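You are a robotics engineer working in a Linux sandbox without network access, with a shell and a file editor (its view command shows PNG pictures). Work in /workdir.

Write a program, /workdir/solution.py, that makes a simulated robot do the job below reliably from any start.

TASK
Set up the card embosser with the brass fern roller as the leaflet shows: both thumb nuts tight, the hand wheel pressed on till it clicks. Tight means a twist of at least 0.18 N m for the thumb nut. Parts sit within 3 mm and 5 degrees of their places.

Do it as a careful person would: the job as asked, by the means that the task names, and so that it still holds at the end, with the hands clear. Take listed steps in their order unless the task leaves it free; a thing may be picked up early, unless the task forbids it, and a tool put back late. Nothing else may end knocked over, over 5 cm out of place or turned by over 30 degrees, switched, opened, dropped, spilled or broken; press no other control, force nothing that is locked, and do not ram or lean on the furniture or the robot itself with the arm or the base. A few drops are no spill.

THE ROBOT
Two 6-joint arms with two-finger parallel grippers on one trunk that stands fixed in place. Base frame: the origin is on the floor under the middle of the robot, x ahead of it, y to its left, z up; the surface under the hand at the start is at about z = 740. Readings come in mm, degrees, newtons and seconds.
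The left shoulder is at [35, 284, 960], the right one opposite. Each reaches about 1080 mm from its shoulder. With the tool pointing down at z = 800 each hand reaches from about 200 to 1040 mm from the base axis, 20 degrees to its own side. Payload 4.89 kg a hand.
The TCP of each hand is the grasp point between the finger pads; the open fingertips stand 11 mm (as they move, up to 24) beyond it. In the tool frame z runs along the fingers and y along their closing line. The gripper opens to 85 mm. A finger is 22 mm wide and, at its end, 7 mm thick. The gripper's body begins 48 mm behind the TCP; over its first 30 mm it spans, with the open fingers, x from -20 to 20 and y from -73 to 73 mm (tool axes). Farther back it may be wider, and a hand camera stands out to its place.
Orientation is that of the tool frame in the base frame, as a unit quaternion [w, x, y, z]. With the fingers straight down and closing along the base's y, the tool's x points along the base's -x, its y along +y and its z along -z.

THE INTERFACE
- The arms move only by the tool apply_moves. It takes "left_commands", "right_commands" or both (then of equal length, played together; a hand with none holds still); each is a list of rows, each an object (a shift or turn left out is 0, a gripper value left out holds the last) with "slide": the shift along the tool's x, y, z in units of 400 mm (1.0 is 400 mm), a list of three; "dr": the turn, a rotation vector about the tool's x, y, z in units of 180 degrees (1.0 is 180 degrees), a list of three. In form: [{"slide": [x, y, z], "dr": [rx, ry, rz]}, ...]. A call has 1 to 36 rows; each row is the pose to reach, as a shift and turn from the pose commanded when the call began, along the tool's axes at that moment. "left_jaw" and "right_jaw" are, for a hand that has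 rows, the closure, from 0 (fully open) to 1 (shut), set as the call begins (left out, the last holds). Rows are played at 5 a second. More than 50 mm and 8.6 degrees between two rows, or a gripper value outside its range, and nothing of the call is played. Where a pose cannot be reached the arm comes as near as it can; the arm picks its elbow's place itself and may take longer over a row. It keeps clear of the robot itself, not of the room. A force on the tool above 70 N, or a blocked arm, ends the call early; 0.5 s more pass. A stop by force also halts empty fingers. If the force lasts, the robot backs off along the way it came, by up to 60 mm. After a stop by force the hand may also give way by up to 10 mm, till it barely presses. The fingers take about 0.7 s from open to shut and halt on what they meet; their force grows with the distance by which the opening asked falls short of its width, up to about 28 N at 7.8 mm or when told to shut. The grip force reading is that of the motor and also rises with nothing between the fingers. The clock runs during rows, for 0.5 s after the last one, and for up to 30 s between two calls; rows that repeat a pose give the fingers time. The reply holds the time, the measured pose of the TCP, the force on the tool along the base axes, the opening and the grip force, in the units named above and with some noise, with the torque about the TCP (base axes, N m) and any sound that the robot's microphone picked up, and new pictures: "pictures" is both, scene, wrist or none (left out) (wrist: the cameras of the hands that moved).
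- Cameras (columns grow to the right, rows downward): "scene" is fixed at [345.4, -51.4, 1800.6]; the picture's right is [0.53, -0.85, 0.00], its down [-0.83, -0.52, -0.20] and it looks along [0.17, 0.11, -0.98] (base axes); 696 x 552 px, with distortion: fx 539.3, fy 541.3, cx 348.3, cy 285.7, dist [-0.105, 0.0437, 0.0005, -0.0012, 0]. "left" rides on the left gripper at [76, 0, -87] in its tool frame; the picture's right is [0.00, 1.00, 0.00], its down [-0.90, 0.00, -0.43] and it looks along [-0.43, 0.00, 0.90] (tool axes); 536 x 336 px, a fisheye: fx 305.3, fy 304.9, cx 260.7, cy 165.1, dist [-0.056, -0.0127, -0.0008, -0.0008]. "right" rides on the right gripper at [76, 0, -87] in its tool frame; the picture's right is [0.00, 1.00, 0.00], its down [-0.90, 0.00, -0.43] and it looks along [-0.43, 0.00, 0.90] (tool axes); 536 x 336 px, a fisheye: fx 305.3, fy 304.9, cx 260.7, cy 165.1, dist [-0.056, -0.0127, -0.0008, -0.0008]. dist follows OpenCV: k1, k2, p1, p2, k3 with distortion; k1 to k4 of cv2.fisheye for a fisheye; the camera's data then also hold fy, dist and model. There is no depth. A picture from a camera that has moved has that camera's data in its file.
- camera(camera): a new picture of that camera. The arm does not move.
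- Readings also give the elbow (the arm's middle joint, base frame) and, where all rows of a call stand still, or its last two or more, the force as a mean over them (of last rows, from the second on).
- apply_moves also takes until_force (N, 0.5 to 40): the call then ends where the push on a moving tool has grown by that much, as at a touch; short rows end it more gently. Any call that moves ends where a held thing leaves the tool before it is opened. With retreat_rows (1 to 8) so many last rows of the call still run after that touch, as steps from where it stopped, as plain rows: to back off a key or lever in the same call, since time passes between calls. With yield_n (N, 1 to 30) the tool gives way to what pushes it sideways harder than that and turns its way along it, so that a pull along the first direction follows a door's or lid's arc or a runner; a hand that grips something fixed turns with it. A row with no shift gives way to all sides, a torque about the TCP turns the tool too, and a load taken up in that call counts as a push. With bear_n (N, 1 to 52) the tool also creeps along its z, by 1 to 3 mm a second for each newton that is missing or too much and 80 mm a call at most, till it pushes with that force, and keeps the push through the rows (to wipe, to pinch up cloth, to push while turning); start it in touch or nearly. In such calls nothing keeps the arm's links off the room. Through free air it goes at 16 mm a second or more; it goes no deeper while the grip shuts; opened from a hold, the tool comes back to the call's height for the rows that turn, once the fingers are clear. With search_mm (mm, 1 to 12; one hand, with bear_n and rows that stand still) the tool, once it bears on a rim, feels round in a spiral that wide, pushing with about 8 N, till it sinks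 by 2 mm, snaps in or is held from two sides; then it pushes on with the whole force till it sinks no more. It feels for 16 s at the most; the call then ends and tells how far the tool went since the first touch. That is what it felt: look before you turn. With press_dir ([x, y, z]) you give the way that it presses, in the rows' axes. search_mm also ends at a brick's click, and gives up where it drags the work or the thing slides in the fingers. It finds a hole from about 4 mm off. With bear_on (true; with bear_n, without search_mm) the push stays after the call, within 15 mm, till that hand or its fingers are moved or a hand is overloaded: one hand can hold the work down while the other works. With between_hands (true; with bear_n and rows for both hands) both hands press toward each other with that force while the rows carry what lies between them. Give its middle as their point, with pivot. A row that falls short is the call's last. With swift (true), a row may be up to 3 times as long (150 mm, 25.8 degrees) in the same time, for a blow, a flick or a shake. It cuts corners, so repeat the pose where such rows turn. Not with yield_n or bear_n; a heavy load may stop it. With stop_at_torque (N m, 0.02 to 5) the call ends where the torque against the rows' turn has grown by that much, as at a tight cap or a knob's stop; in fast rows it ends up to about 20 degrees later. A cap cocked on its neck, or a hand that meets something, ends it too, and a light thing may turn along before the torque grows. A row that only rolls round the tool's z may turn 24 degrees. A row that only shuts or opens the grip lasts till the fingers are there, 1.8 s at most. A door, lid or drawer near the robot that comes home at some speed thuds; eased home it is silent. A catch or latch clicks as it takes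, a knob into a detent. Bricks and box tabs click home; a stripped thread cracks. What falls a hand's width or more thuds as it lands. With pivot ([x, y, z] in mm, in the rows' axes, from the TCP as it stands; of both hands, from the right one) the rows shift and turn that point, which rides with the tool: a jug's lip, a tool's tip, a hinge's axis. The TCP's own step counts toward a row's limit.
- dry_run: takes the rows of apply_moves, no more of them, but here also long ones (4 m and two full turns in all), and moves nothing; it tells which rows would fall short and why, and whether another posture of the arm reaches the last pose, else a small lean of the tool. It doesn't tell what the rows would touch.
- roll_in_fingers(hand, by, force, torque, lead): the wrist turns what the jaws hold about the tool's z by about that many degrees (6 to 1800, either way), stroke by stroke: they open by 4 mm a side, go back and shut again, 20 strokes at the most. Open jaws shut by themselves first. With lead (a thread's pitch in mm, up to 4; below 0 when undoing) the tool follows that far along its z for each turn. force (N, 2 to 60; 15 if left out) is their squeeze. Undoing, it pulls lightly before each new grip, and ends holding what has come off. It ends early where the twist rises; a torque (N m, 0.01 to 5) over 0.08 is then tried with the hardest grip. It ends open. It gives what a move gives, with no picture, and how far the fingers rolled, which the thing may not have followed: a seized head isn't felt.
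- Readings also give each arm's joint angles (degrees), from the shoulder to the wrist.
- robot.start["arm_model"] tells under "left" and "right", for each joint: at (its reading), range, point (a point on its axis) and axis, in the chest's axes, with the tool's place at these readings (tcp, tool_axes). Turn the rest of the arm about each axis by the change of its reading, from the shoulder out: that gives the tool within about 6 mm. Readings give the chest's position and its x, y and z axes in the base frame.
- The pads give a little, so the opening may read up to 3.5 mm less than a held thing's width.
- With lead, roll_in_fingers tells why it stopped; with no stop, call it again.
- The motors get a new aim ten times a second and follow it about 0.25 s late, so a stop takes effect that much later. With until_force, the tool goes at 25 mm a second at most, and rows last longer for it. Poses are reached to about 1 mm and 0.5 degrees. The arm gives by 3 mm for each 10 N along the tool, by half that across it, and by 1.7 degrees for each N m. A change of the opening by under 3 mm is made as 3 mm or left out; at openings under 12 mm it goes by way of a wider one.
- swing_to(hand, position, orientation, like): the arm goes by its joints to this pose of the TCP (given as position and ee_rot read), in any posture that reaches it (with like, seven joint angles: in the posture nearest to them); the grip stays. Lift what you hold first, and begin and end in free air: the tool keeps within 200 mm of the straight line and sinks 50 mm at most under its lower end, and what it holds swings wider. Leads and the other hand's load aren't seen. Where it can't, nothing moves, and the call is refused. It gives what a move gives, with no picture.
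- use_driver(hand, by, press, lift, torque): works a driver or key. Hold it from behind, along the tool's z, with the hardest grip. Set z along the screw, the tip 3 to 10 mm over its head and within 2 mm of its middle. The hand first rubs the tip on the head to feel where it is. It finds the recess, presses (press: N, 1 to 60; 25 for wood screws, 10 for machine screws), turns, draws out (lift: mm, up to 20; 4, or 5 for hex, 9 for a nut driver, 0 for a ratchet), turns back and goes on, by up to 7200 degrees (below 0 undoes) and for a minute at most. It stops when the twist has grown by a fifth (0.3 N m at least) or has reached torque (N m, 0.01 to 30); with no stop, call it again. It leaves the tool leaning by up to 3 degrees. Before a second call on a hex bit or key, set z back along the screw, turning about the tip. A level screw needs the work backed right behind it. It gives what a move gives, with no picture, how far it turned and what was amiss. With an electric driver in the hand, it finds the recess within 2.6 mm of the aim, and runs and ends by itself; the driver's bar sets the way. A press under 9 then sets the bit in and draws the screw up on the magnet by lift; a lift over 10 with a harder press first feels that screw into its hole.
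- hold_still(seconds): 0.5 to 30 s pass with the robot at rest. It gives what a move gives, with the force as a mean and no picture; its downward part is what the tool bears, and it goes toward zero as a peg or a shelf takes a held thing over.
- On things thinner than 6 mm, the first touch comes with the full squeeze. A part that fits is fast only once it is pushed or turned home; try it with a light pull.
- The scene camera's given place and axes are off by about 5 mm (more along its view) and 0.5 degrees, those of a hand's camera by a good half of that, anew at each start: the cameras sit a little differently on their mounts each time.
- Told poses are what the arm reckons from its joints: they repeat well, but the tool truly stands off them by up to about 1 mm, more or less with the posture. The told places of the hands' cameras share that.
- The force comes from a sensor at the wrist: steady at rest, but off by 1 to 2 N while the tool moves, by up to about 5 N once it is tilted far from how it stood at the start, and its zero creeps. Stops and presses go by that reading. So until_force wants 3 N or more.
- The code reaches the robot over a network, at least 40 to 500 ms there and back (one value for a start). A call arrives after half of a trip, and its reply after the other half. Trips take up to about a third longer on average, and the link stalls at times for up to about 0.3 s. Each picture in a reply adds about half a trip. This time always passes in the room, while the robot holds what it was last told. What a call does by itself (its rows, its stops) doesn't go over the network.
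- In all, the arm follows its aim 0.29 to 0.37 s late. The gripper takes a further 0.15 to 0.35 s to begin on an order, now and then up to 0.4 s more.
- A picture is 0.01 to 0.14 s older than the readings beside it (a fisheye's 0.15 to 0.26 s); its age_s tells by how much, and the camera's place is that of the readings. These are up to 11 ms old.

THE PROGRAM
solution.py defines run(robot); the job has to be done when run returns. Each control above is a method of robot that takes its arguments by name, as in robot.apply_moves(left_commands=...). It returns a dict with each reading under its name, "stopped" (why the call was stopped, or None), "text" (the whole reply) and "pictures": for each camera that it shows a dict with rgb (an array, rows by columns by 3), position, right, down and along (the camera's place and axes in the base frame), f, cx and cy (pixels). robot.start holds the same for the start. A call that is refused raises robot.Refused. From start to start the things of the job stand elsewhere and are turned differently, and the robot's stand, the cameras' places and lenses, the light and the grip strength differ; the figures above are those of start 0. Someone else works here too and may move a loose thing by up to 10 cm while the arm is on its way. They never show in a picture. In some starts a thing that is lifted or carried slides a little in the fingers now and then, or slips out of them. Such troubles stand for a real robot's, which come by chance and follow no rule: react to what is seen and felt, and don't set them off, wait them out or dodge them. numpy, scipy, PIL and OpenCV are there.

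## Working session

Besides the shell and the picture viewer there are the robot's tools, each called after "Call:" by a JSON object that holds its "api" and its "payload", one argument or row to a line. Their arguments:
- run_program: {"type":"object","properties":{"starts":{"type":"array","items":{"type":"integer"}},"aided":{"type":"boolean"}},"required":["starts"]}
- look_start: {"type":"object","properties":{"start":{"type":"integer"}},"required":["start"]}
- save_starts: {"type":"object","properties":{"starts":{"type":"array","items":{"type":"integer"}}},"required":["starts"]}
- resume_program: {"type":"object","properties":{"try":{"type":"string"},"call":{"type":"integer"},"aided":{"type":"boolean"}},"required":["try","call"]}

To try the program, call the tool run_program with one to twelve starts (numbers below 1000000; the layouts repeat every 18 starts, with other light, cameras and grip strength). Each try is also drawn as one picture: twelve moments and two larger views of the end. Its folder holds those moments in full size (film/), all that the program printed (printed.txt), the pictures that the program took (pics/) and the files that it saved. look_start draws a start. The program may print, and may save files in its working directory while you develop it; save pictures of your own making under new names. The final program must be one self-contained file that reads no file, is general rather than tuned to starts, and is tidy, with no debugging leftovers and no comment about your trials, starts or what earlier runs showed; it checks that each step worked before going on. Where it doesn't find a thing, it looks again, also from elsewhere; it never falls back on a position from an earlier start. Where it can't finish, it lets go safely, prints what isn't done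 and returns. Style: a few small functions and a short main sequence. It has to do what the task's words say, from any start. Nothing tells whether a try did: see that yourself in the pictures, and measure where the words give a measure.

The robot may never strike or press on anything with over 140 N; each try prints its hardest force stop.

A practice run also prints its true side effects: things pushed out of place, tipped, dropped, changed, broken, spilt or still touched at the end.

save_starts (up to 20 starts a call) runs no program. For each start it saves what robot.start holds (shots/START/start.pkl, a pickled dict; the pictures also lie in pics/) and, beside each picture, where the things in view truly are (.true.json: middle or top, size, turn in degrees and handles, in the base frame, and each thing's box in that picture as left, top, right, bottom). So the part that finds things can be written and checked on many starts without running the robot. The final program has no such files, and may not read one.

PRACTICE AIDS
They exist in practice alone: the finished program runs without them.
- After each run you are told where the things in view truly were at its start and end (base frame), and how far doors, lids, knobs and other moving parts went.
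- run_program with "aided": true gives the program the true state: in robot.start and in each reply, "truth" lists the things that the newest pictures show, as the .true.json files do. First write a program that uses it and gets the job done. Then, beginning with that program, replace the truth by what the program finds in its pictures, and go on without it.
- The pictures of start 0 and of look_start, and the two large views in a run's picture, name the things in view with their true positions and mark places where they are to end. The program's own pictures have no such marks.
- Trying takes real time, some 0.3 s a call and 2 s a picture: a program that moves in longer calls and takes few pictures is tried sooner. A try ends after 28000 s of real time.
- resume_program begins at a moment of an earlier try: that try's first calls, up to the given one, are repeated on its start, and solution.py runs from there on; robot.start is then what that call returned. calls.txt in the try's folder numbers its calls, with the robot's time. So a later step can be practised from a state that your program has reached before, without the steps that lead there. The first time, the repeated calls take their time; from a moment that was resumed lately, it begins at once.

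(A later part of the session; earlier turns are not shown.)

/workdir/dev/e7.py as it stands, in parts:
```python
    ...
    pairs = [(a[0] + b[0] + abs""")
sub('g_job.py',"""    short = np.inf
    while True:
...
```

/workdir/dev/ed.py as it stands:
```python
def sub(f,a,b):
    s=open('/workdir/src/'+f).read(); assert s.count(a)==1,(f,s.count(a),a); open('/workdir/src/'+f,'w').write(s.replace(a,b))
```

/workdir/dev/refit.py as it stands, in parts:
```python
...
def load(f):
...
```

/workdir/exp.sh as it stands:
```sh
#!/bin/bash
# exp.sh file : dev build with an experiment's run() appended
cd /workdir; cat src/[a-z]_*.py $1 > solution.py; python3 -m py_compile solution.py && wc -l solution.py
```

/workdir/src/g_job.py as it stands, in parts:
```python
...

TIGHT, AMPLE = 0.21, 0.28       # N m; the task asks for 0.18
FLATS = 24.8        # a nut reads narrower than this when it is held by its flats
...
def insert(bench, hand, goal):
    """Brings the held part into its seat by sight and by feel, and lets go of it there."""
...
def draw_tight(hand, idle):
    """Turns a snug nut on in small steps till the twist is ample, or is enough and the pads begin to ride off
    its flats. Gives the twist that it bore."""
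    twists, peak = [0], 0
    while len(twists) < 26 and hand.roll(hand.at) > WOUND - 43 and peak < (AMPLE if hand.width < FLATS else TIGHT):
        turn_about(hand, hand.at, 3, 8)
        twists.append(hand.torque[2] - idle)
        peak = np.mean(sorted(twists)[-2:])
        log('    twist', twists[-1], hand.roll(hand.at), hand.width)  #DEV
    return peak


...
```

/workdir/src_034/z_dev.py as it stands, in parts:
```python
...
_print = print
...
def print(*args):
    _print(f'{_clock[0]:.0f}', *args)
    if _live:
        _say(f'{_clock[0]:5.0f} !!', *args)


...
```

```bash
cd /workdir; cat dev/exp1.py | head -60; for r in runs/00[5-9]* runs/010*; do echo "== $r"; grep -iE 'twist|torque|roll' $r/printed.txt | cut -c1-260 | head -24; done
```

```text
def run(robot):
    robot.start.setdefault('arm_model', {n: {'point': [[60, s * 420, 0]]} for n, s in (('left', 1), ('right', -1))})
    bench = Bench(robot)
    bench.hands[0].frame = bench.frame = pose((684.1, 75.6, 741.3))
    bench.hands[1].frame = pose((684.9, 75.3, 741.0))
    bench.hands[0].mount[:] = pose((0.5, -2.4, -5.6), (0.1, -0.1, 0))
    bench.hands[1].mount[:] = pose((0.2, 1.2, 3.8), (-0.1, 0, -0.1))
    bench.leaflet = pose((770.3, 74, 741))
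    bench.fixed = [WALL.at(bench.frame)] + placed(LEAFLET_BULK, bench.leaflet)
    bench.fitted = [Part(k, bench.frame @ s) for k, s in STEPS[:5]]
    nut, wheel = bench.loose = [Part(NUT, pose((561.8, -160.1, 740), (0, 0, 13.5))), Part(WHEEL, pose((833, -182, 772), (0, 0, 38)))]

    std = set(robot.start.keys())
    def state(*a):
        r = hand.reply
        log(*a, r['clock'], (inv(goal) @ hand.at @ hand.hold)[:3, 3], tilt_and_yaw(hand.at), hand.force, hand.torque, hand.width,
            {k: v for k, v in r.items() if k not in std}, r['text'].split('chest axes')[1].split('\n')[1:])
    bench.hands[0].set_fingers(85)
    hand, g, turn = fetch(bench, WHEEL, STEPS[7][1])
    hand.go(pose((0, -60, 0)) @ hand.at)
    hand.go(pose((-150, 0, 0)) @ hand.at)
    goal = line_up(bench, hand, STEPS[7][1] @ turn)
    hand.go(way_in(WHEEL, goal, -3) @ inv(hand.hold), step=3, until_force=7)
    state('touch')
    for f in (8, 12, 15, 18, 21, 24, 28, 32):
        hand.play([hand.at] * 8, bear_n=f, press_dir=list(hand.at[:3, :3].T @ (0, 1, 0)))
        state('push', f)
    hand.look()
    hand.go(pose((0, -1.5, 0)) @ hand.at)
    state('pull')
    hand.go(pose((0, -1.5, 0)) @ hand.at)
    state('pull')
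    hand.set_fingers(68)
    hand.load = None
    hand.go(backed(hand.at, 70))
    bench.loose.remove(wheel)
    hand.look()
    hand = bench.hands[0]
    g = grip((0, 0, 10), 4.5, 24, 0)
    take(bench, hand, nut, g)
    goal = hand.frame @ STEPS[5][1] @ about('z', 135)
    bench.travel(hand, raised(goal, 12) @ inv(hand.hold))
    hand.go(raised(goal, -3) @ inv(hand.hold), step=5, until_force=5)
    state('in')
    top = hand.at
    def roll(by, n=None, **o):
        n = n or int(abs(by) / 22) + 1
        T = hand.at
        hand.play([T @ about('z', by * (k + 1) / n) for k in range(n)] + [T @ about('z', by)], **o)
        state('roll', by)
        return hand.reply['stopped']
    def screw():
        for s in range(9):
            if roll(270, bear_n=4, stop_at_torque=0.1): return
            T = raised(top, hand.at[2, 3] - top[2, 3] + 0.3)
            hand.set_fingers(31)
            hand.go(raised(hand.at, 22))
            roll(-270)
            hand.go(T, step=8, until_force=6)
== runs/005_start7
== runs/006_start0
== runs/007_start0
survey ((bridge plate, 0.95, <565.8 70.6 740.1 | 0.0 0.0 9.1>), (rubber roller, 0.82, <571.9 321.1 772.4 | 0.0 0.0 30.7>), (hand wheel, 0.82, <829.0 -182.6 772.1 | 0.0 0.0 -13.1>), (fern roller, 0.56, <633.7 358.2 772.0 | 0.0 0.0 30.7>), (pressure block, 0.56,
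survey ((bridge plate, 0.95, <565.8 70.6 740.1 | 0.0 0.0 9.1>), (hand wheel, 0.85, <833.5 -182.3 771.4 | 0.0 0.0 38.0>), (rubber roller, 0.82, <571.9 321.1 772.4 | 0.0 0.0 30.7>), (thumb nut, 0.70, <666.2 -180.5 740.0 | 0.0 0.0 -4.7>), (thumb nut, 0.67, <561.4
recognise rubber roller <571.9 321.1 772.4 | 0.0 0.0 30.7> ((0.83, <572.6 320.8 773.3 | 0.0 0.0 30.9>))
take left rubber roller 0.84 <572.6 320.8 773.3 | 0.0 0.0 30.9> <572.5 321.0 773.8 | 0.0 0.0 30.8> grip <-0.0 -0.0 14.3 | -127.3 127.3 0.0>
recognise fern roller <633.7 358.2 772.0 | 0.0 0.0 30.7> ((0.63, <634.0 357.7 773.3 | 0.0 0.0 30.8>))
take left fern roller 0.45 <634.0 357.7 773.3 | 0.0 0.0 30.8> <632.8 359.6 771.9 | 0.0 0.0 30.4> grip <-0.0 -0.0 14.3 | -127.3 127.3 0.0>
recognise fern roller <634.0 357.7 773.3 | 0.0 0.0 30.8> ((0.60, <633.9 357.7 773.3 | 0.0 0.0 31.0>))
take left fern roller 0.45 <633.9 357.7 773.3 | 0.0 0.0 31.0> <632.8 359.5 771.7 | 0.0 0.0 30.4> grip <-0.0 -0.0 14.3 | -127.3 127.3 0.0>
recognise fern roller <633.9 357.7 773.3 | 0.0 0.0 31.0> ((0.63, <634.0 357.7 773.3 | 0.0 0.0 30.9>))
take left fern roller 0.39 <634.0 357.7 773.3 | 0.0 0.0 30.9> <633.0 359.5 771.9 | 0.0 0.0 30.7> grip <-0.0 -0.0 14.3 | -127.3 127.3 0.0>
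recognise fern roller <634.0 357.7 773.3 | 0.0 0.0 30.9> ((0.61, <633.9 357.8 773.2 | 0.0 0.0 30.9>))
take left fern roller 0.40 <633.9 357.8 773.2 | 0.0 0.0 30.9> <632.9 358.8 772.2 | 0.0 0.0 30.3> grip <-0.0 -0.0 14.3 | -127.3 127.3 0.0>
recognise fern roller <633.9 357.8 773.2 | 0.0 0.0 30.9> ((0.60, <633.9 357.5 773.1 | 0.0 0.0 30.9>))
take left fern roller 0.42 <633.9 357.5 773.1 | 0.0 0.0 30.9> <632.6 359.5 771.4 | 0.0 0.0 30.5> grip <-0.0 -0.0 14.3 | -127.3 127.3 0.0>
recognise fern roller <633.9 357.5 773.1 | 0.0 0.0 30.9> ((0.59, <633.8 357.7 773.1 | 0.0 0.0 30.9>))
take left fern roller 0.40 <633.8 357.7 773.1 | 0.0 0.0 30.9> <632.9 359.1 772.2 | 0.0 0.0 30.3> grip <-0.0 -0.0 14.3 | -127.3 127.3 0.0>
recognise fern roller <633.8 357.7 773.1 | 0.0 0.0 30.9> ((0.62, <633.9 357.8 773.1 | 0.0 0.0 30.8>))
take left fern roller 0.41 <633.9 357.8 773.1 | 0.0 0.0 30.8> <633.2 359.1 772.0 | 0.0 0.0 30.5> grip <-0.0 -0.0 14.3 | -127.3 127.3 0.0>
recognise fern roller <633.9 357.8 773.1 | 0.0 0.0 30.8> ((0.62, <634.0 357.7 773.2 | 0.0 0.0 30.9>))
take left fern roller 0.39 <634.0 357.7 773.2 | 0.0 0.0 30.9> <633.0 359.5 771.7 | 0.0 0.0 30.5> grip <-0.0 -0.0 14.3 | -127.3 127.3 0.0>
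Not done: the fern roller could not be picked up
== runs/008_start0
survey ((bridge plate, 0.94, <566.4 70.5 740.1 | 0.0 0.0 9.2>), (rubber roller, 0.85, <571.9 321.0 772.3 | 0.0 0.0 31.0>), (hand wheel, 0.79, <830.1 -182.6 772.2 | 0.0 0.0 -14.6>), (fern roller, 0.61, <633.9 358.1 771.9 | 0.0 0.0 31.5>), (pressure block, 0.52,
survey ((bridge plate, 0.94, <566.4 70.5 740.1 | 0.0 0.0 9.2>), (rubber roller, 0.85, <571.9 321.0 772.3 | 0.0 0.0 31.0>), (hand wheel, 0.82, <833.3 -183.1 771.5 | 0.0 0.0 38.1>), (thumb nut, 0.67, <665.6 -181.1 740.0 | 0.0 0.0 -8.0>), (thumb nut, 0.67, <561.0
recognise rubber roller <571.9 321.0 772.3 | 0.0 0.0 31.0> ((0.82, <572.3 321.0 773.3 | 0.0 0.0 31.0>))
   [fit001_take] take left rubber roller 0.81 <572.3 321.0 773.3 | 0.0 0.0 31.0> <573.1 320.2 773.1 | 0.0 0.0 30.8> grip <-0.0 0.0 14.3 | 127.3 127.3 -0.0>
recognise fern roller <633.9 358.1 771.9 | 0.0 0.0 31.5> ((0.60, <633.7 357.5 773.1 | 0.0 0.0 30.9>))
   [fit006_take] take left fern roller 0.44 <633.7 357.5 773.1 | 0.0 0.0 30.9> <635.0 355.8 771.3 | 0.0 0.0 31.1> grip <-0.0 0.0 14.3 | 127.3 127.3 -0.0>
== runs/009_start0
dict_keys(['stopped', 'text', 'clock', 'left_position', 'left_ee_rot', 'left_force', 'left_mean force', 'left_ft_torque', 'left_gripper_width', 'left_grasp_force', 'left_joint angles', 'left_elbow', 'right_position', 'right_ee_rot', 'right_force', 'right_mean 
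left_ft_torque: [0.01, -0.05, -0.02]
right_ft_torque: [0.04, -0.08, 0.03]
fingers rolled: 880.0
== runs/010_start0
roll -60 273.70 [654.30 26.00 915.50] [-0.20 2.40 0.00 60.16] [0.50 0.40 -0.30] [-0.04 0.06 0.00] 0.00 chest axes: [[1.0, 0.0, 0.0], [0.0, 1.0, 0.0], [0.0, 0.0, 1.0]]
roll -60 275.70 [654.30 26.60 903.30] [-0.08 2.16 0.00 120.10] [-0.10 -0.30 0.40] [0.05 -0.05 0.01] 0.00 chest axes: [[1.0, 0.0, 0.0], [0.0, 1.0, 0.0], [0.0, 0.0, 1.0]]
roll 60 277.70 [653.70 26.50 890.70] [0.01 2.26 0.00 60.26] [0.10 -0.20 0.10] [0.03 0.00 0.01] 0.00 chest axes: [[1.0, 0.0, 0.0], [0.0, 1.0, 0.0], [0.0, 0.0, 1.0]]
roll 60 279.70 [654.40 28.30 887.50] [0.22 2.29 0.00 0.23] [0.60 6.80 4.90] [0.20 -0.06 0.06] 0.00 chest axes: [[1.0, 0.0, 0.0001], [0.0, 1.0, -0.0002], [-0.0001, 0.0002, 1.0]]
roll 60 281.70 [654.10 28.70 887.40] [0.27 2.09 0.00 -59.59] [1.00 8.50 5.60] [0.11 -0.07 0.10] 0.00 chest axes: [[1.0, 0.0, 0.0001], [0.0, 1.0, -0.0002], [-0.0001, 0.0002, 1.0]]
roll 60 283.70 [652.80 26.30 887.40] [0.06 2.42 0.00 -119.84] [-1.90 2.30 6.40] [0.01 -0.03 0.04] 0.00 chest axes: [[1.0, 0.0, 0.0002], [0.0, 1.0, 0.0], [-0.0002, 0.0, 1.0]]
roll -240 292.50 [653.20 26.40 907.60] [-0.03 2.26 0.00 120.51] [-0.30 0.00 -0.30] [0.00 -0.04 0.01] 30.80 chest axes: [[1.0, 0.0, 0.0], [0.0, 1.0, 0.0], [0.0, 0.0, 1.0]]
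   stopped: stopped in row 3 (left hand): the torque grew by the amount asked; the commanded pose is now the measured one
roll 80 298.30 [664.00 33.60 887.50] [0.56 0.58 0.00 91.78] [0.80 2.70 -1.90] [0.18 -0.05 0.00] 0.00 stopped in row 3 (left hand): the torque grew by the amount asked; the commanded pose is now the measured one
```

```bash
cd /workdir; awk '$2>724 && $2<740' runs/034_start199/calls.txt | tr '\n' ';'; cat > dev/exp21.py <<'E'


def run(robot):
    name = 'right'
    def tz(r): return r[name + '_ft_torque'][2]
    def rows(a, n=1): return {name + '_commands': [{'slide': [0, 0, 0], 'dr': [0, 0, a / 180]}] * n}
    def nut():
        r = robot.apply_moves(**rows(0), pictures='wrist')
        return [(t.get('yaw'), t['centre'][2]) for t in r['truth'] if t['name'] == 'thumb nut' and t['centre'][1] < 70], tz(r)
    _print('start', nut())
    for k in range(22):
        r = robot.apply_moves(**rows(3, 2))
        m = [tz(robot.hold_still(seconds=s)) for s in (0.5, 0.5, 0.5, 0.5, 2, 4)]
        _print(3 * (k + 1), tz(r), m, r[name + '_gripper_width'], r[name + '_joint angles'][-1], nut(), r.get('heard'), r['stopped'])
E
./exp.sh dev/exp21.py; python3 -c "
import json,glob
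d=json.load(open(glob.glob('/workdir/shots/0/**/*scene.true.json',recursive=True)[0])); print(str(d)[:900])"
```

```text
274 725.1 s apply_moves;275 730.3 s apply_moves;276 731.6 s apply_moves;277 732.9 s apply_moves;278 734.1 s apply_moves;279 735.4 s apply_moves;280 736.8 s apply_moves;281 739.1 s apply_moves;1548 solution.py
{'time_s': 0.0, 'things': [{'name': 'rubber roller', 'centre': [578.0, 313.0, 772.0], 'size': [36.0, 36.0, 143.0], 'yaw': 31.0, 'tilt': 90, 'foot_top_z': [753.0, 791.0], 'box': [236, 193, 296, 212]}, {'name': 'fern roller', 'centre': [635.0, 357.0, 772.0], 'size': [36.0, 36.0, 126.0], 'yaw': 31.0, 'tilt': 90, 'foot_top_z': [753.0, 791.0]}, {'name': 'pressure block', 'centre': [580.0, -271.0, 752.0], 'size': [21.0, 30.0, 24.0], 'yaw': -101.0, 'tilt': 0, 'foot_top_z': [740.0, 764.0], 'box': [505, 345, 525, 365]}, {'name': 'pressure block', 'centre': [823.0, -256.0, 752.0], 'size': [21.0, 30.0, 24.0], 'yaw': 67.0, 'tilt': 0, 'foot_top_z': [740.0, 764.0], 'box': [554, 239, 574, 258]}, {'name': 'bridge plate', 'centre': [568.0, 70.0, 755.0], 'size': [132.0, 58.0, 30.0], 'yaw': 99.0, 'tilt': 0, 'foot_top_z': [740.0, 770.0], 'box': [327, 246, 399, 297]}, {'name': 'thumb nut', 'centre': [667.0, 
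```

Call:
{"api": "resume_program", "payload": {
  "try": "034_start199",
  "call": 275,
  "aided": true
}}

```text
start 199: the program ran to its end; ended at 1065 s after 177 calls; force stops 0; side effects: em nut1 is still touched; picture: runs/036_start199/film.png
truly, at the start (base frame, mm): rubber roller middle [593.0, 364.0, 772.0], turned 5.0 degrees; fern roller middle [664.0, 378.0, 772.0], turned 5.0 degrees; pressure block middle [598.0, 72.0, 752.0], turned -75.0 degrees; pressure block middle [768.0, -104.0, 752.0], turned 53.0 degrees; bridge plate middle [674.0, -153.0, 755.0], turned 82.0 degrees; thumb nut middle [610.0, -22.0, 747.0], turned 121.0 degrees; thumb nut middle [604.0, -324.0, 747.0], turned -116.0 degrees; hand wheel middle [846.0, -271.0, 772.0], turned 141.0 degrees
truly, at the end (base frame, mm): rubber roller middle [735.0, 66.0, 784.0], turned 0.0 degrees; fern roller middle [735.0, 75.0, 820.0], turned 0.0 degrees; pressure block middle [735.0, 130.0, 842.0], turned -90.0 degrees; bridge plate middle [735.0, 75.0, 870.0], turned 90.0 degrees; thumb nut middle [755.0, 130.0, 870.0], turned -108.0 degrees; hand wheel middle [846.0, -271.0, 772.0], turned 141.0 degrees; embosser leaflet middle [908.0, 65.0, 873.0], turned -89.0 degrees; chock block middle [845.0, -270.0, 746.0], turned -129.0 degrees; ribbed roller middle [735.0, 384.0, 772.0], turned 5.0 degrees; roller cradle middle [664.0, 378.0, 757.0], turned -85.0 degrees; yellow t-shirt middle [633.0, -646.0, 762.0], its own corners (two of the hem, then the upper outer ends) [[614.0, -698.0, 743.0], [632.0, -639.0, 742.0], [700.0, -667.0, 741.0], [521.0, -596.0, 741.0]], the middle of its top edge [641.0, -589.0, 742.0], 22% lying open
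start ([(-5.0, 870.0)], 0.01)
3 0.01 [0.01, 0.01, 0.0, 0.02, 0.01, 0.01] 31.2 -24.7 ([(-5.0, 870.0)], 0.01) None None
6 0.01 [0.0, 0.01, 0.01, 0.0, 0.0, 0.0] 31.2 -21.6 ([(-5.0, 870.0)], 0.0) None None
9 -0.01 [-0.01, -0.01, -0.01, 0.0, 0.0, 0.0] 31.2 -18.4 ([(-5.0, 870.0)], 0.0) None None
12 0.0 [0.01, 0.01, 0.01, 0.0, 0.0, 0.0] 31.2 -15.6 ([(-5.0, 870.0)], 0.0) None None
15 0.0 [0.01, 0.0, 0.01, 0.0, 0.0, 0.01] 31.2 -12.6 ([(-5.0, 870.0)], 0.0) None None
18 0.01 [0.01, 0.01, 0.01, 0.01, 0.01, 0.01] 31.2 -9.5 ([(-5.0, 870.0)], 0.01) None None
21 0.01 [0.01, 0.01, 0.02, 0.02, 0.02, 0.01] 31.2 -6.6 ([(-5.0, 870.0)], 0.01) None None
24 0.02 [0.02, 0.01, 0.01, 0.01, 0.01, 0.01] 31.2 -3.4 ([(-6.0, 870.0)], 0.01) None None
27 0.0 [0.01, 0.0, 0.0, 0.0, 0.0, 0.0] 31.2 -0.8 ([(-6.0, 870.0)], -0.01) None None
30 -0.01 [-0.01, -0.01, -0.01, -0.01, -0.01, -0.01] 31.2 2.5 ([(-6.0, 870.0)], 0.0) None None
33 0.0 [0.0, 0.0, 0.01, 0.01, 0.0, 0.0] 31.2 5.7 ([(-6.0, 870.0)], 0.0) None None
36 0.02 [0.01, 0.02, 0.02, 0.01, 0.01, 0.01] 31.2 8.5 ([(-6.0, 870.0)], 0.01) None None
39 -0.01 [0.0, 0.0, 0.0, 0.0, 0.0, 0.0] 31.2 11.6 ([(-6.0, 870.0)], 0.0) None None
42 0.01 [0.01, 0.01, 0.01, 0.01, 0.01, 0.01] 31.2 14.3 ([(-6.0, 870.0)], 0.01) None None
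45 0.0 [0.01, 0.0, 0.0, 0.01, 0.01, 0.0] 31.2 17.5 ([(-6.0, 870.0)], 0.0) None None
48 0.0 [0.0, 0.0, 0.0, -0.01, 0.0, 0.0] 31.2 20.6 ([(-6.0, 870.0)], 0.0) None None
51 0.0 [0.0, 0.01, 0.01, 0.01, 0.01, 0.0] 31.2 23.5 ([(-6.0, 870.0)], 0.0) None None
54 0.01 [0.0, 0.01, 0.01, 0.01, 0.0, 0.0] 31.2 26.2 ([(-6.0, 870.0)], 0.0) None None
57 0.0 [0.01, 0.01, 0.01, 0.01, 0.01, 0.0] 31.2 29.3 ([(-6.0, 870.0)], 0.01) None None
60 0.01 [0.01, 0.01, 0.01, 0.01, 0.02, 0.01] 31.2 32.4 ([(-6.0, 870.0)], 0.01) None None
63 0.02 [0.02, 0.01, 0.01, 0.01, 0.01, 0.02] 31.2 35.4 ([(-6.0, 870.0)], 0.01) None None
66 0.0 [0.01, 0.0, 0.01, 0.0, 0.01, 0.01] 31.2 38.2 ([(-6.0, 870.0)], 0.0) None None
```

```bash
cd /workdir; sed -i "s/name = 'right'/name = 'left'/" dev/exp21.py; ./exp.sh dev/exp21.py
```

```text
1548 solution.py
```

Call:
{"api": "resume_program", "payload": {
  "try": "034_start199",
  "call": 275,
  "aided": true
}}

```text
start 199: the program ran to its end; ended at 1067 s after 177 calls; force stops 0; side effects: em nut1 is still touched; picture: runs/037_start199/film.png
truly, at the start (base frame, mm): rubber roller middle [593.0, 364.0, 772.0], turned 5.0 degrees; fern roller middle [664.0, 378.0, 772.0], turned 5.0 degrees; pressure block middle [598.0, 72.0, 752.0], turned -75.0 degrees; pressure block middle [768.0, -104.0, 752.0], turned 53.0 degrees; bridge plate middle [674.0, -153.0, 755.0], turned 82.0 degrees; thumb nut middle [610.0, -22.0, 747.0], turned 121.0 degrees; thumb nut middle [604.0, -324.0, 747.0], turned -116.0 degrees; hand wheel middle [846.0, -271.0, 772.0], turned 141.0 degrees
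truly, at the end (base frame, mm): rubber roller middle [735.0, 66.0, 784.0], turned 0.0 degrees; fern roller middle [735.0, 75.0, 820.0], turned 0.0 degrees; pressure block middle [735.0, 20.0, 842.0], turned 90.0 degrees; bridge plate middle [735.0, 75.0, 870.0], turned 90.0 degrees; thumb nut middle [755.0, 130.0, 870.0], turned -108.0 degrees; thumb nut middle [715.0, 20.0, 870.0], turned -39.0 degrees; hand wheel middle [846.0, -271.0, 772.0], turned 141.0 degrees; embosser leaflet middle [908.0, 65.0, 873.0], turned -89.0 degrees; chock block middle [845.0, -270.0, 746.0], turned -129.0 degrees; ribbed roller middle [735.0, 384.0, 772.0], turned 5.0 degrees; roller cradle middle [664.0, 378.0, 757.0], turned -85.0 degrees; yellow t-shirt middle [633.0, -646.0, 762.0], its own corners (two of the hem, then the upper outer ends) [[614.0, -698.0, 743.0], [632.0, -639.0, 742.0], [700.0, -667.0, 741.0], [521.0, -596.0, 741.0]], the middle of its top edge [641.0, -589.0, 742.0], 22% lying open
start ([(-5.0, 870.0)], -0.01)
3 0.13 [0.08, 0.06, 0.07, 0.08, 0.07, 0.08] 24.0 -100.0 ([(-8.0, 870.0)], 0.06) None None
6 0.16 [0.08, 0.07, 0.08, 0.06, 0.09, 0.06] 24.0 -103.0 ([(-11.0, 870.0)], 0.07) None None
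9 0.16 [0.07, 0.08, 0.08, 0.05, 0.07, 0.1] 24.0 -105.9 ([(-14.0, 870.0)], 0.04) None None
12 0.2 [0.12, 0.11, 0.08, 0.06, 0.11, 0.06] 24.0 -108.9 ([(-17.0, 870.0)], 0.07) None None
15 0.25 [0.1, 0.1, 0.09, 0.13, 0.13, 0.09] 24.0 -111.9 ([(-20.0, 870.0)], 0.09) None None
18 0.35 [0.19, 0.14, 0.06, 0.07, 0.14, 0.13] 24.0 -114.7 ([(-23.0, 870.0)], 0.13) None None
21 0.41 [0.11, 0.09, 0.12, 0.11, 0.08, 0.08] 24.0 -117.8 ([(-26.0, 870.0)], 0.18) None None
24 0.38 [0.16, 0.11, 0.2, 0.2, 0.12, 0.1] 24.4 -120.6 ([(-29.0, 870.0)], 0.07) None None
27 0.46 [0.2, 0.24, 0.13, 0.23, 0.19, 0.11] 24.4 -123.4 ([(-31.0, 870.0)], 0.15) None None
30 0.33 [0.22, 0.16, 0.19, 0.2, 0.16, 0.18] 24.4 -126.9 ([(-34.0, 870.0)], 0.18) None None
33 0.47 [0.28, 0.25, 0.28, 0.28, 0.24, 0.17] 24.4 -129.4 ([(-36.0, 870.0)], 0.3) None None
36 0.52 [0.21, 0.19, 0.26, 0.19, 0.27, 0.26] 24.8 -132.5 ([(-38.0, 870.0)], 0.24) None None
39 0.34 [0.29, 0.28, 0.19, 0.27, 0.19, 0.25] 24.8 -135.5 ([(-39.0, 870.0)], 0.25) None None
42 0.35 [0.17, 0.25, 0.18, 0.17, 0.22, 0.17] 25.2 -138.7 ([(-39.0, 870.0)], 0.16) None None
45 0.25 [0.17, 0.17, 0.16, 0.17, 0.17, 0.22] 25.2 -142.0 ([(-40.0, 870.0)], 0.16) None None
48 0.3 [0.21, 0.28, 0.18, 0.11, 0.19, 0.17] 25.6 -144.6 ([(-40.0, 870.0)], 0.09) None None
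51 0.28 [0.17, 0.14, 0.15, 0.06, 0.06, 0.04] 25.6 -147.6 ([(-40.0, 870.0)], 0.03) None None
54 0.29 [0.14, 0.13, 0.05, 0.11, 0.0, 0.0] 26.0 -150.9 ([(-40.0, 870.0)], 0.03) None None
57 0.22 [0.06, 0.1, 0.05, -0.01, -0.02, 0.0] 26.0 -153.9 ([(-40.0, 870.0)], -0.03) None None
60 0.16 [0.03, -0.03, 0.01, -0.07, 0.01, -0.01] 26.0 -157.0 ([(-40.0, 870.0)], -0.09) None None
63 0.15 [-0.01, -0.03, -0.03, -0.03, -0.08, -0.01] 25.6 -160.2 ([(-40.0, 870.0)], -0.11) None None
66 0.11 [-0.06, -0.13, -0.16, -0.07, -0.1, -0.16] 25.6 -163.1 ([(-39.0, 870.0)], -0.16) None None
```

```bash
cd /workdir; cat > dev/exp22.py <<'E'


def run(robot):
    name = 'left'
    def tz(r): return r[name + '_ft_torque'][2]
    def rows(a, n=1): return {name + '_commands': [{'slide': [0, 0, 0], 'dr': [0, 0, a / 180]}] * n}
    def ramp(a, n): return {name + '_commands': [{'slide': [0, 0, 0], 'dr': [0, 0, a * (k + 1) / n / 180]} for k in range(n)]}
    def nut():
        r = robot.apply_moves(**rows(0), pictures='wrist')
        return [t.get('yaw') for t in r['truth'] if t['name'] == 'thumb nut' and t['centre'][1] < 70], tz(r)
    def s(r): return (tz(r), r[name + '_joint angles'][-1])
    def step(a):
        r = robot.apply_moves(**rows(a))
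        _print('step', a, s(r), [s(robot.hold_still(seconds=t)) for t in (0.5, 0.5, 1, 2)], r[name + '_gripper_width'], nut())
    for a in (5, 5, 5, 1, 1, 0.3, 0.3, 0.3, -0.3, -0.3, -0.3, -0.3, -1, -1, 1, 1, 1):
        step(a)
    for rate in (0.1, 0.1, 0.1, 0.1, 0.1, 0.3, 0.3):
        r = robot.apply_moves(**ramp(36 * rate, 36))
        _print('ramp', rate, s(r), [s(robot.hold_still(seconds=t)) for t in (0.5, 0.5, 1, 2)], r[name + '_gripper_width'], nut())
E
./exp.sh dev/exp22.py
```

```text
1553 solution.py
```

Call:
{"api": "resume_program", "payload": {
  "try": "034_start199",
  "call": 275,
  "aided": true
}}

```text
start 199: the program ran to its end; ended at 1007 s after 144 calls; force stops 0; side effects: em nut1 is still touched; picture: runs/038_start199/film.png
truly, at the start (base frame, mm): rubber roller middle [593.0, 364.0, 772.0], turned 5.0 degrees; fern roller middle [664.0, 378.0, 772.0], turned 5.0 degrees; pressure block middle [598.0, 72.0, 752.0], turned -75.0 degrees; pressure block middle [768.0, -104.0, 752.0], turned 53.0 degrees; bridge plate middle [674.0, -153.0, 755.0], turned 82.0 degrees; thumb nut middle [610.0, -22.0, 747.0], turned 121.0 degrees; thumb nut middle [604.0, -324.0, 747.0], turned -116.0 degrees; hand wheel middle [846.0, -271.0, 772.0], turned 141.0 degrees
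truly, at the end (base frame, mm): rubber roller middle [735.0, 66.0, 784.0], turned 0.0 degrees; fern roller middle [735.0, 75.0, 820.0], turned 0.0 degrees; pressure block middle [735.0, 20.0, 842.0], turned 90.0 degrees; bridge plate middle [735.0, 75.0, 870.0], turned 90.0 degrees; thumb nut middle [755.0, 130.0, 870.0], turned -108.0 degrees; thumb nut middle [715.0, 20.0, 870.0], turned -42.0 degrees; hand wheel middle [846.0, -271.0, 772.0], turned 141.0 degrees; embosser leaflet middle [908.0, 65.0, 873.0], turned -89.0 degrees; chock block middle [845.0, -270.0, 746.0], turned -129.0 degrees; ribbed roller middle [735.0, 384.0, 772.0], turned 5.0 degrees; roller cradle middle [664.0, 378.0, 757.0], turned -85.0 degrees; yellow t-shirt middle [633.0, -646.0, 762.0], its own corners (two of the hem, then the upper outer ends) [[614.0, -698.0, 743.0], [632.0, -639.0, 742.0], [700.0, -667.0, 741.0], [521.0, -596.0, 741.0]], the middle of its top edge [641.0, -589.0, 742.0], 22% lying open
 [(0.09, -107.1), (0.12, -107.1), (0.12, -107.1), (0.1, -107.1)] 24.0 ([-15.0], 0.04)
step 5 (0.32, -111.7) [(0.12, -112.0), (0.12, -112.0), (0.07, -112.0), (0.13, -112.0)] 24.0 ([-20.0], 0.05)
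step 1 (0.34, -112.6) [(0.18, -113.0), (0.14, -113.1), (0.11, -113.1), (0.06, -113.1)] 24.0 ([-21.0], 0.09)
step 1 (0.4, -113.6) [(0.11, -114.1), (0.08, -114.2), (0.11, -114.2), (0.15, -114.2)] 24.0 ([-22.0], 0.08)
step 0.3 (0.18, -114.3) [(0.16, -114.5), (0.13, -114.5), (0.14, -114.5), (0.08, -114.5)] 24.0 ([-22.0], 0.07)
step 0.3 (0.19, -114.6) [(0.18, -114.8), (0.09, -114.8), (0.13, -114.8), (0.08, -114.8)] 24.0 ([-23.0], 0.06)
step 0.3 (0.28, -114.9) [(0.09, -115.1), (0.14, -115.1), (0.11, -115.1), (0.09, -115.1)] 24.0 ([-23.0], 0.07)
step -0.3 (0.05, -115.1) [(0.04, -115.0), (0.11, -115.0), (0.1, -115.0), (0.11, -115.0)] 24.0 ([-23.0], 0.1)
step -0.3 (0.03, -114.9) [(0.09, -114.9), (0.09, -114.8), (0.01, -114.8), (0.07, -114.7)] 24.0 ([-23.0], 0.1)
step -0.3 (-0.18, -114.5) [(0.0, -114.3), (0.02, -114.2), (0.01, -114.2), (0.0, -114.2)] 24.0 ([-23.0], 0.03)
step -0.3 (-0.01, -114.2) [(0.04, -114.2), (0.05, -114.2), (0.08, -114.1), (0.06, -114.2)] 24.0 ([-23.0], 0.04)
step -1 (-0.05, -113.3) [(-0.03, -113.2), (-0.01, -113.2), (-0.05, -113.2), (0.0, -113.2)] 24.0 ([-22.0], -0.01)
step -1 (-0.27, -112.6) [(-0.05, -112.3), (-0.04, -112.2), (-0.02, -112.2), (-0.02, -112.2)] 24.0 ([-21.0], -0.02)
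step 1 (0.29, -112.6) [(0.15, -113.0), (0.12, -113.1), (0.06, -113.1), (0.06, -113.2)] 24.0 ([-22.0], -0.01)
step 1 (0.31, -113.6) [(0.16, -114.0), (0.06, -114.0), (0.1, -114.0), (0.12, -114.1)] 24.0 ([-22.0], 0.11)
step 1 (0.33, -114.4) [(0.12, -114.8), (0.11, -114.9), (0.12, -114.9), (0.12, -114.9)] 24.0 ([-23.0], 0.08)
ramp 0.1 (0.26, -118.2) [(0.11, -118.5), (0.09, -118.5), (0.17, -118.5), (0.19, -118.5)] 24.4 ([-26.0], 0.09)
ramp 0.1 (0.17, -121.6) [(0.18, -121.8), (0.22, -121.9), (0.15, -121.9), (0.21, -121.9)] 24.4 ([-29.0], 0.13)
ramp 0.1 (0.36, -125.3) [(0.27, -125.6), (0.2, -125.6), (0.19, -125.6), (0.17, -125.6)] 24.4 ([-32.0], 0.12)
ramp 0.1 (0.31, -128.9) [(0.26, -129.1), (0.29, -129.1), (0.28, -129.1), (0.26, -129.1)] 24.4 ([-35.0], 0.29)
ramp 0.1 (0.31, -132.3) [(0.19, -132.4), (0.27, -132.4), (0.28, -132.4), (0.25, -132.4)] 24.4 ([-38.0], 0.28)
ramp 0.3 (0.33, -143.1) [(0.24, -143.4), (0.12, -143.4), (0.21, -143.4), (0.23, -143.5)] 25.2 ([-41.0], 0.2)
ramp 0.3 (0.27, -154.0) [(0.19, -154.3), (0.01, -154.4), (0.08, -154.5), (0.06, -154.5)] 26.0 ([-42.0], 0.08)
```

```bash
cd /workdir; cat > dev/exp23.py <<'E'


def run(robot):
    name = 'left'
    def tz(r): return r[name + '_ft_torque'][2]
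    def rows(a, n=1): return {name + '_commands': [{'slide': [0, 0, 0], 'dr': [0, 0, a / 180]}] * n}
    def ramp(a, n): return {name + '_commands': [{'slide': [0, 0, 0], 'dr': [0, 0, a * (k + 1) / n / 180]} for k in range(n)]}
    def nut():
        r = robot.apply_moves(**rows(0), pictures='wrist')
        return [t.get('yaw') for t in r['truth'] if t['name'] == 'thumb nut' and t['centre'][1] < 70], tz(r)
    def joint(r): return r[name + '_joint angles'][-1]
    j0 = joint(robot.start)
    def back(to):
        r = robot.hold_still(seconds=0.5)
        r = robot.apply_moves(**ramp(joint(r) - j0 - 0 + to, 12))
        return robot.hold_still(seconds=2)
    r = back(-25)
    _print('start', j0, joint(r), tz(r), nut())
    for rate in (0.3, 1, 3):
        for limit in (0.1, 0.2, 0.3, 0.45):
            r0 = back(-25)
            for _ in range(6):
                base = tz(robot.hold_still(seconds=1))
                n = int(min(36, max(1, (joint(r0) - j0 + 33) / rate)))
                r0 = r = robot.apply_moves(**ramp(n * rate, n), stop_at_torque=max(limit - max(base, 0), 0.02))
                if r['stopped'] or j0 - joint(r) > 31: break
            _print('rate', rate * 5, 'limit', limit, 'base', base, 'angle', round(j0 - joint(r), 1), tz(r), bool(r['stopped']), r[name + '_gripper_width'])
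E
./exp.sh dev/exp23.py
```

```text
1561 solution.py
```

Call:
{"api": "resume_program", "payload": {
  "try": "034_start199",
  "call": 275,
  "aided": true
}}

```text
start 199: the program ran to its end; ended at 1052 s after 86 calls; force stops 0; side effects: em nut1 is still touched; picture: runs/039_start199/film.png
truly, at the start (base frame, mm): rubber roller middle [593.0, 364.0, 772.0], turned 5.0 degrees; fern roller middle [664.0, 378.0, 772.0], turned 5.0 degrees; pressure block middle [598.0, 72.0, 752.0], turned -75.0 degrees; pressure block middle [768.0, -104.0, 752.0], turned 53.0 degrees; bridge plate middle [674.0, -153.0, 755.0], turned 82.0 degrees; thumb nut middle [610.0, -22.0, 747.0], turned 121.0 degrees; thumb nut middle [604.0, -324.0, 747.0], turned -116.0 degrees; hand wheel middle [846.0, -271.0, 772.0], turned 141.0 degrees
truly, at the end (base frame, mm): rubber roller middle [735.0, 66.0, 784.0], turned 0.0 degrees; fern roller middle [735.0, 75.0, 820.0], turned 0.0 degrees; pressure block middle [735.0, 20.0, 842.0], turned 90.0 degrees; bridge plate middle [735.0, 75.0, 870.0], turned 90.0 degrees; thumb nut middle [755.0, 130.0, 870.0], turned -108.0 degrees; thumb nut middle [715.0, 20.0, 870.0], turned -25.0 degrees; hand wheel middle [846.0, -271.0, 772.0], turned 141.0 degrees; embosser leaflet middle [908.0, 65.0, 873.0], turned -89.0 degrees; chock block middle [845.0, -270.0, 746.0], turned -129.0 degrees; ribbed roller middle [735.0, 384.0, 772.0], turned 5.0 degrees; roller cradle middle [664.0, 378.0, 757.0], turned -85.0 degrees; yellow t-shirt middle [633.0, -646.0, 762.0], its own corners (two of the hem, then the upper outer ends) [[614.0, -698.0, 743.0], [632.0, -639.0, 742.0], [700.0, -667.0, 741.0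], [521.0, -596.0, 741.0]], the middle of its top edge [641.0, -589.0, 742.0], 22% lying open
start -97.5 -72.8 0.01 ([19.0], 0.01)
rate 1.5 limit 0.1 base 0.04 angle -7.7 0.0 True 24.0
rate 1.5 limit 0.2 base 0.04 angle 3.4 -0.01 True 24.0
rate 1.5 limit 0.3 base 0.09 angle 8.5 -0.04 True 24.0
rate 1.5 limit 0.45 base 0.11 angle 25.1 0.07 True 24.4
rate 5 limit 0.1 base -0.02 angle -10.6 -0.03 True 24.0
rate 5 limit 0.2 base -0.02 angle 2.6 -0.1 True 24.0
rate 5 limit 0.3 base -0.02 angle 9.0 -0.04 True 24.0
rate 5 limit 0.45 base 0.09 angle 17.8 -0.21 True 24.0
rate 15 limit 0.1 base -0.02 angle -11.2 -0.05 True 24.0
rate 15 limit 0.2 base -0.02 angle 1.1 -0.15 True 24.0
rate 15 limit 0.3 base -0.02 angle 9.8 -0.22 True 24.0
rate 15 limit 0.45 base -0.01 angle 19.2 -0.26 True 24.0
```

```bash
cd /workdir; cat > dev/exp24.py <<'E'


def run(robot):
    name = 'left'
    def tz(r): return r[name + '_ft_torque'][2]
    def rows(a, n=1): return {name + '_commands': [{'slide': [0, 0, 0], 'dr': [0, 0, a / 180]}] * n}
    def ramp(a, n): return {name + '_commands': [{'slide': [0, 0, 0], 'dr': [0, 0, a * (k + 1) / n / 180]} for k in range(n)]}
    def nut():
        r = robot.apply_moves(**rows(0), pictures='wrist')
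        return [t.get('yaw') for t in r['truth'] if t['name'] == 'thumb nut' and t['centre'][1] < 70], tz(r)
    robot.apply_moves(**ramp(-30, 12))
    _print('start', nut())
    for torque in (0.18, 0.25, 0.35, 0.5):
        r = robot.roll_in_fingers(hand=name, by=40, torque=torque, lead=1.0)
        _print(torque, [l for l in r['text'].split('\n') if not l.startswith(('left_', 'right_', 'chest', 'clock', 'truth'))], r[name + '_joint angles'][-1], nut())
E
./exp.sh dev/exp24.py
```

```text
1549 solution.py
```

Call:
{"api": "resume_program", "payload": {
  "try": "034_start199",
  "call": 275,
  "aided": true
}}

```text
start 199: the program ran to its end; ended at 791 s after 10 calls; force stops 0; side effects: none; picture: runs/040_start199/film.png
truly, at the start (base frame, mm): rubber roller middle [593.0, 364.0, 772.0], turned 5.0 degrees; fern roller middle [664.0, 378.0, 772.0], turned 5.0 degrees; pressure block middle [598.0, 72.0, 752.0], turned -75.0 degrees; pressure block middle [768.0, -104.0, 752.0], turned 53.0 degrees; bridge plate middle [674.0, -153.0, 755.0], turned 82.0 degrees; thumb nut middle [610.0, -22.0, 747.0], turned 121.0 degrees; thumb nut middle [604.0, -324.0, 747.0], turned -116.0 degrees; hand wheel middle [846.0, -271.0, 772.0], turned 141.0 degrees
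truly, at the end (base frame, mm): rubber roller middle [735.0, 66.0, 784.0], turned 0.0 degrees; fern roller middle [735.0, 75.0, 820.0], turned 0.0 degrees; pressure block middle [735.0, 20.0, 842.0], turned 90.0 degrees; bridge plate middle [735.0, 75.0, 870.0], turned 90.0 degrees; thumb nut middle [755.0, 130.0, 870.0], turned -108.0 degrees; thumb nut middle [715.0, 20.0, 870.0], turned -34.0 degrees; hand wheel middle [846.0, -271.0, 772.0], turned 141.0 degrees; embosser leaflet middle [908.0, 65.0, 873.0], turned -89.0 degrees; chock block middle [845.0, -270.0, 746.0], turned -129.0 degrees; ribbed roller middle [735.0, 384.0, 772.0], turned 5.0 degrees; roller cradle middle [664.0, 378.0, 757.0], turned -85.0 degrees; yellow t-shirt middle [633.0, -646.0, 762.0], its own corners (two of the hem, then the upper outer ends) [[614.0, -698.0, 743.0], [632.0, -639.0, 742.0], [700.0, -667.0, 741.0], [521.0, -596.0, 741.0]], the middle of its top edge [641.0, -589.0, 742.0], 22% lying open
start ([24.0], 0.01)
0.18 ['fingers rolled: 19.0', 'strokes: 2', 'stopped: the twist at the wrist rose to the torque asked for'] -100.2 ([-9.0], 0.01)
0.25 ['fingers rolled: 0.0', 'strokes: 2', 'stopped: the twist at the wrist rose to the torque asked for'] -106.4 ([-15.0], 0.0)
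0.35 ['fingers rolled: 0.0', 'strokes: 2', 'stopped: the twist at the wrist rose to the torque asked for'] -114.7 ([-24.0], 0.0)
0.5 ['fingers rolled: 0.0', 'strokes: 2', 'stopped: the twist at the wrist rose to the torque asked for'] -126.3 ([-34.0], -0.01)
```

```bash
cd /workdir; for d in runs/03[2-4]_*; do grep gripped $d/log.txt | sed 's/.*> //' | awk '$1>23&&$1<27{s+=$2;n++} END{printf "%.0f ", s/n}'; done; echo; python3 - <<'E'
import sys; sys.path.insert(0,'dev')
from ed import sub
sub('g_job.py',"TIGHT, AMPLE = 0.21, 0.28       # N m; the task asks for 0.18","TIGHT, AMPLE = 0.22, 0.32       # N m: the least twist that passes and the twist aimed at; the task asks for 0.18")
sub('g_job.py',"""    \"\"\"Turns a snug nut on in small steps till the twist is ample, or is enough and the pads begin to ride off
    its flats. Gives the twist that it bore.\"\"\"
""","""    \"\"\"Turns a snug nut on in small steps till the twist is ample. Gives the twist that it bore.\"\"\"
""")
sub('g_job.py',"and peak < (AMPLE if hand.width < FLATS else TIGHT):","and peak < AMPLE:")
E
./build.sh dev; grep -n FLATS src/*.py
```

```text
36 29 28 33 30 33 42 35 38 25 31 29 35 36 36 33 25 41 33 41 45 31 44 39 33 31 36 28 40 26 27 29 34 31 44 40 
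1533 ../solution.py
src/g_job.py:6:FLATS = 24.8        # a nut reads narrower than this when it is held by its flats
src/g_job.py:39:        if hand.width < FLATS or grip_room(hand, at @ about('z', turn), grip, obstacles) < 3:
```

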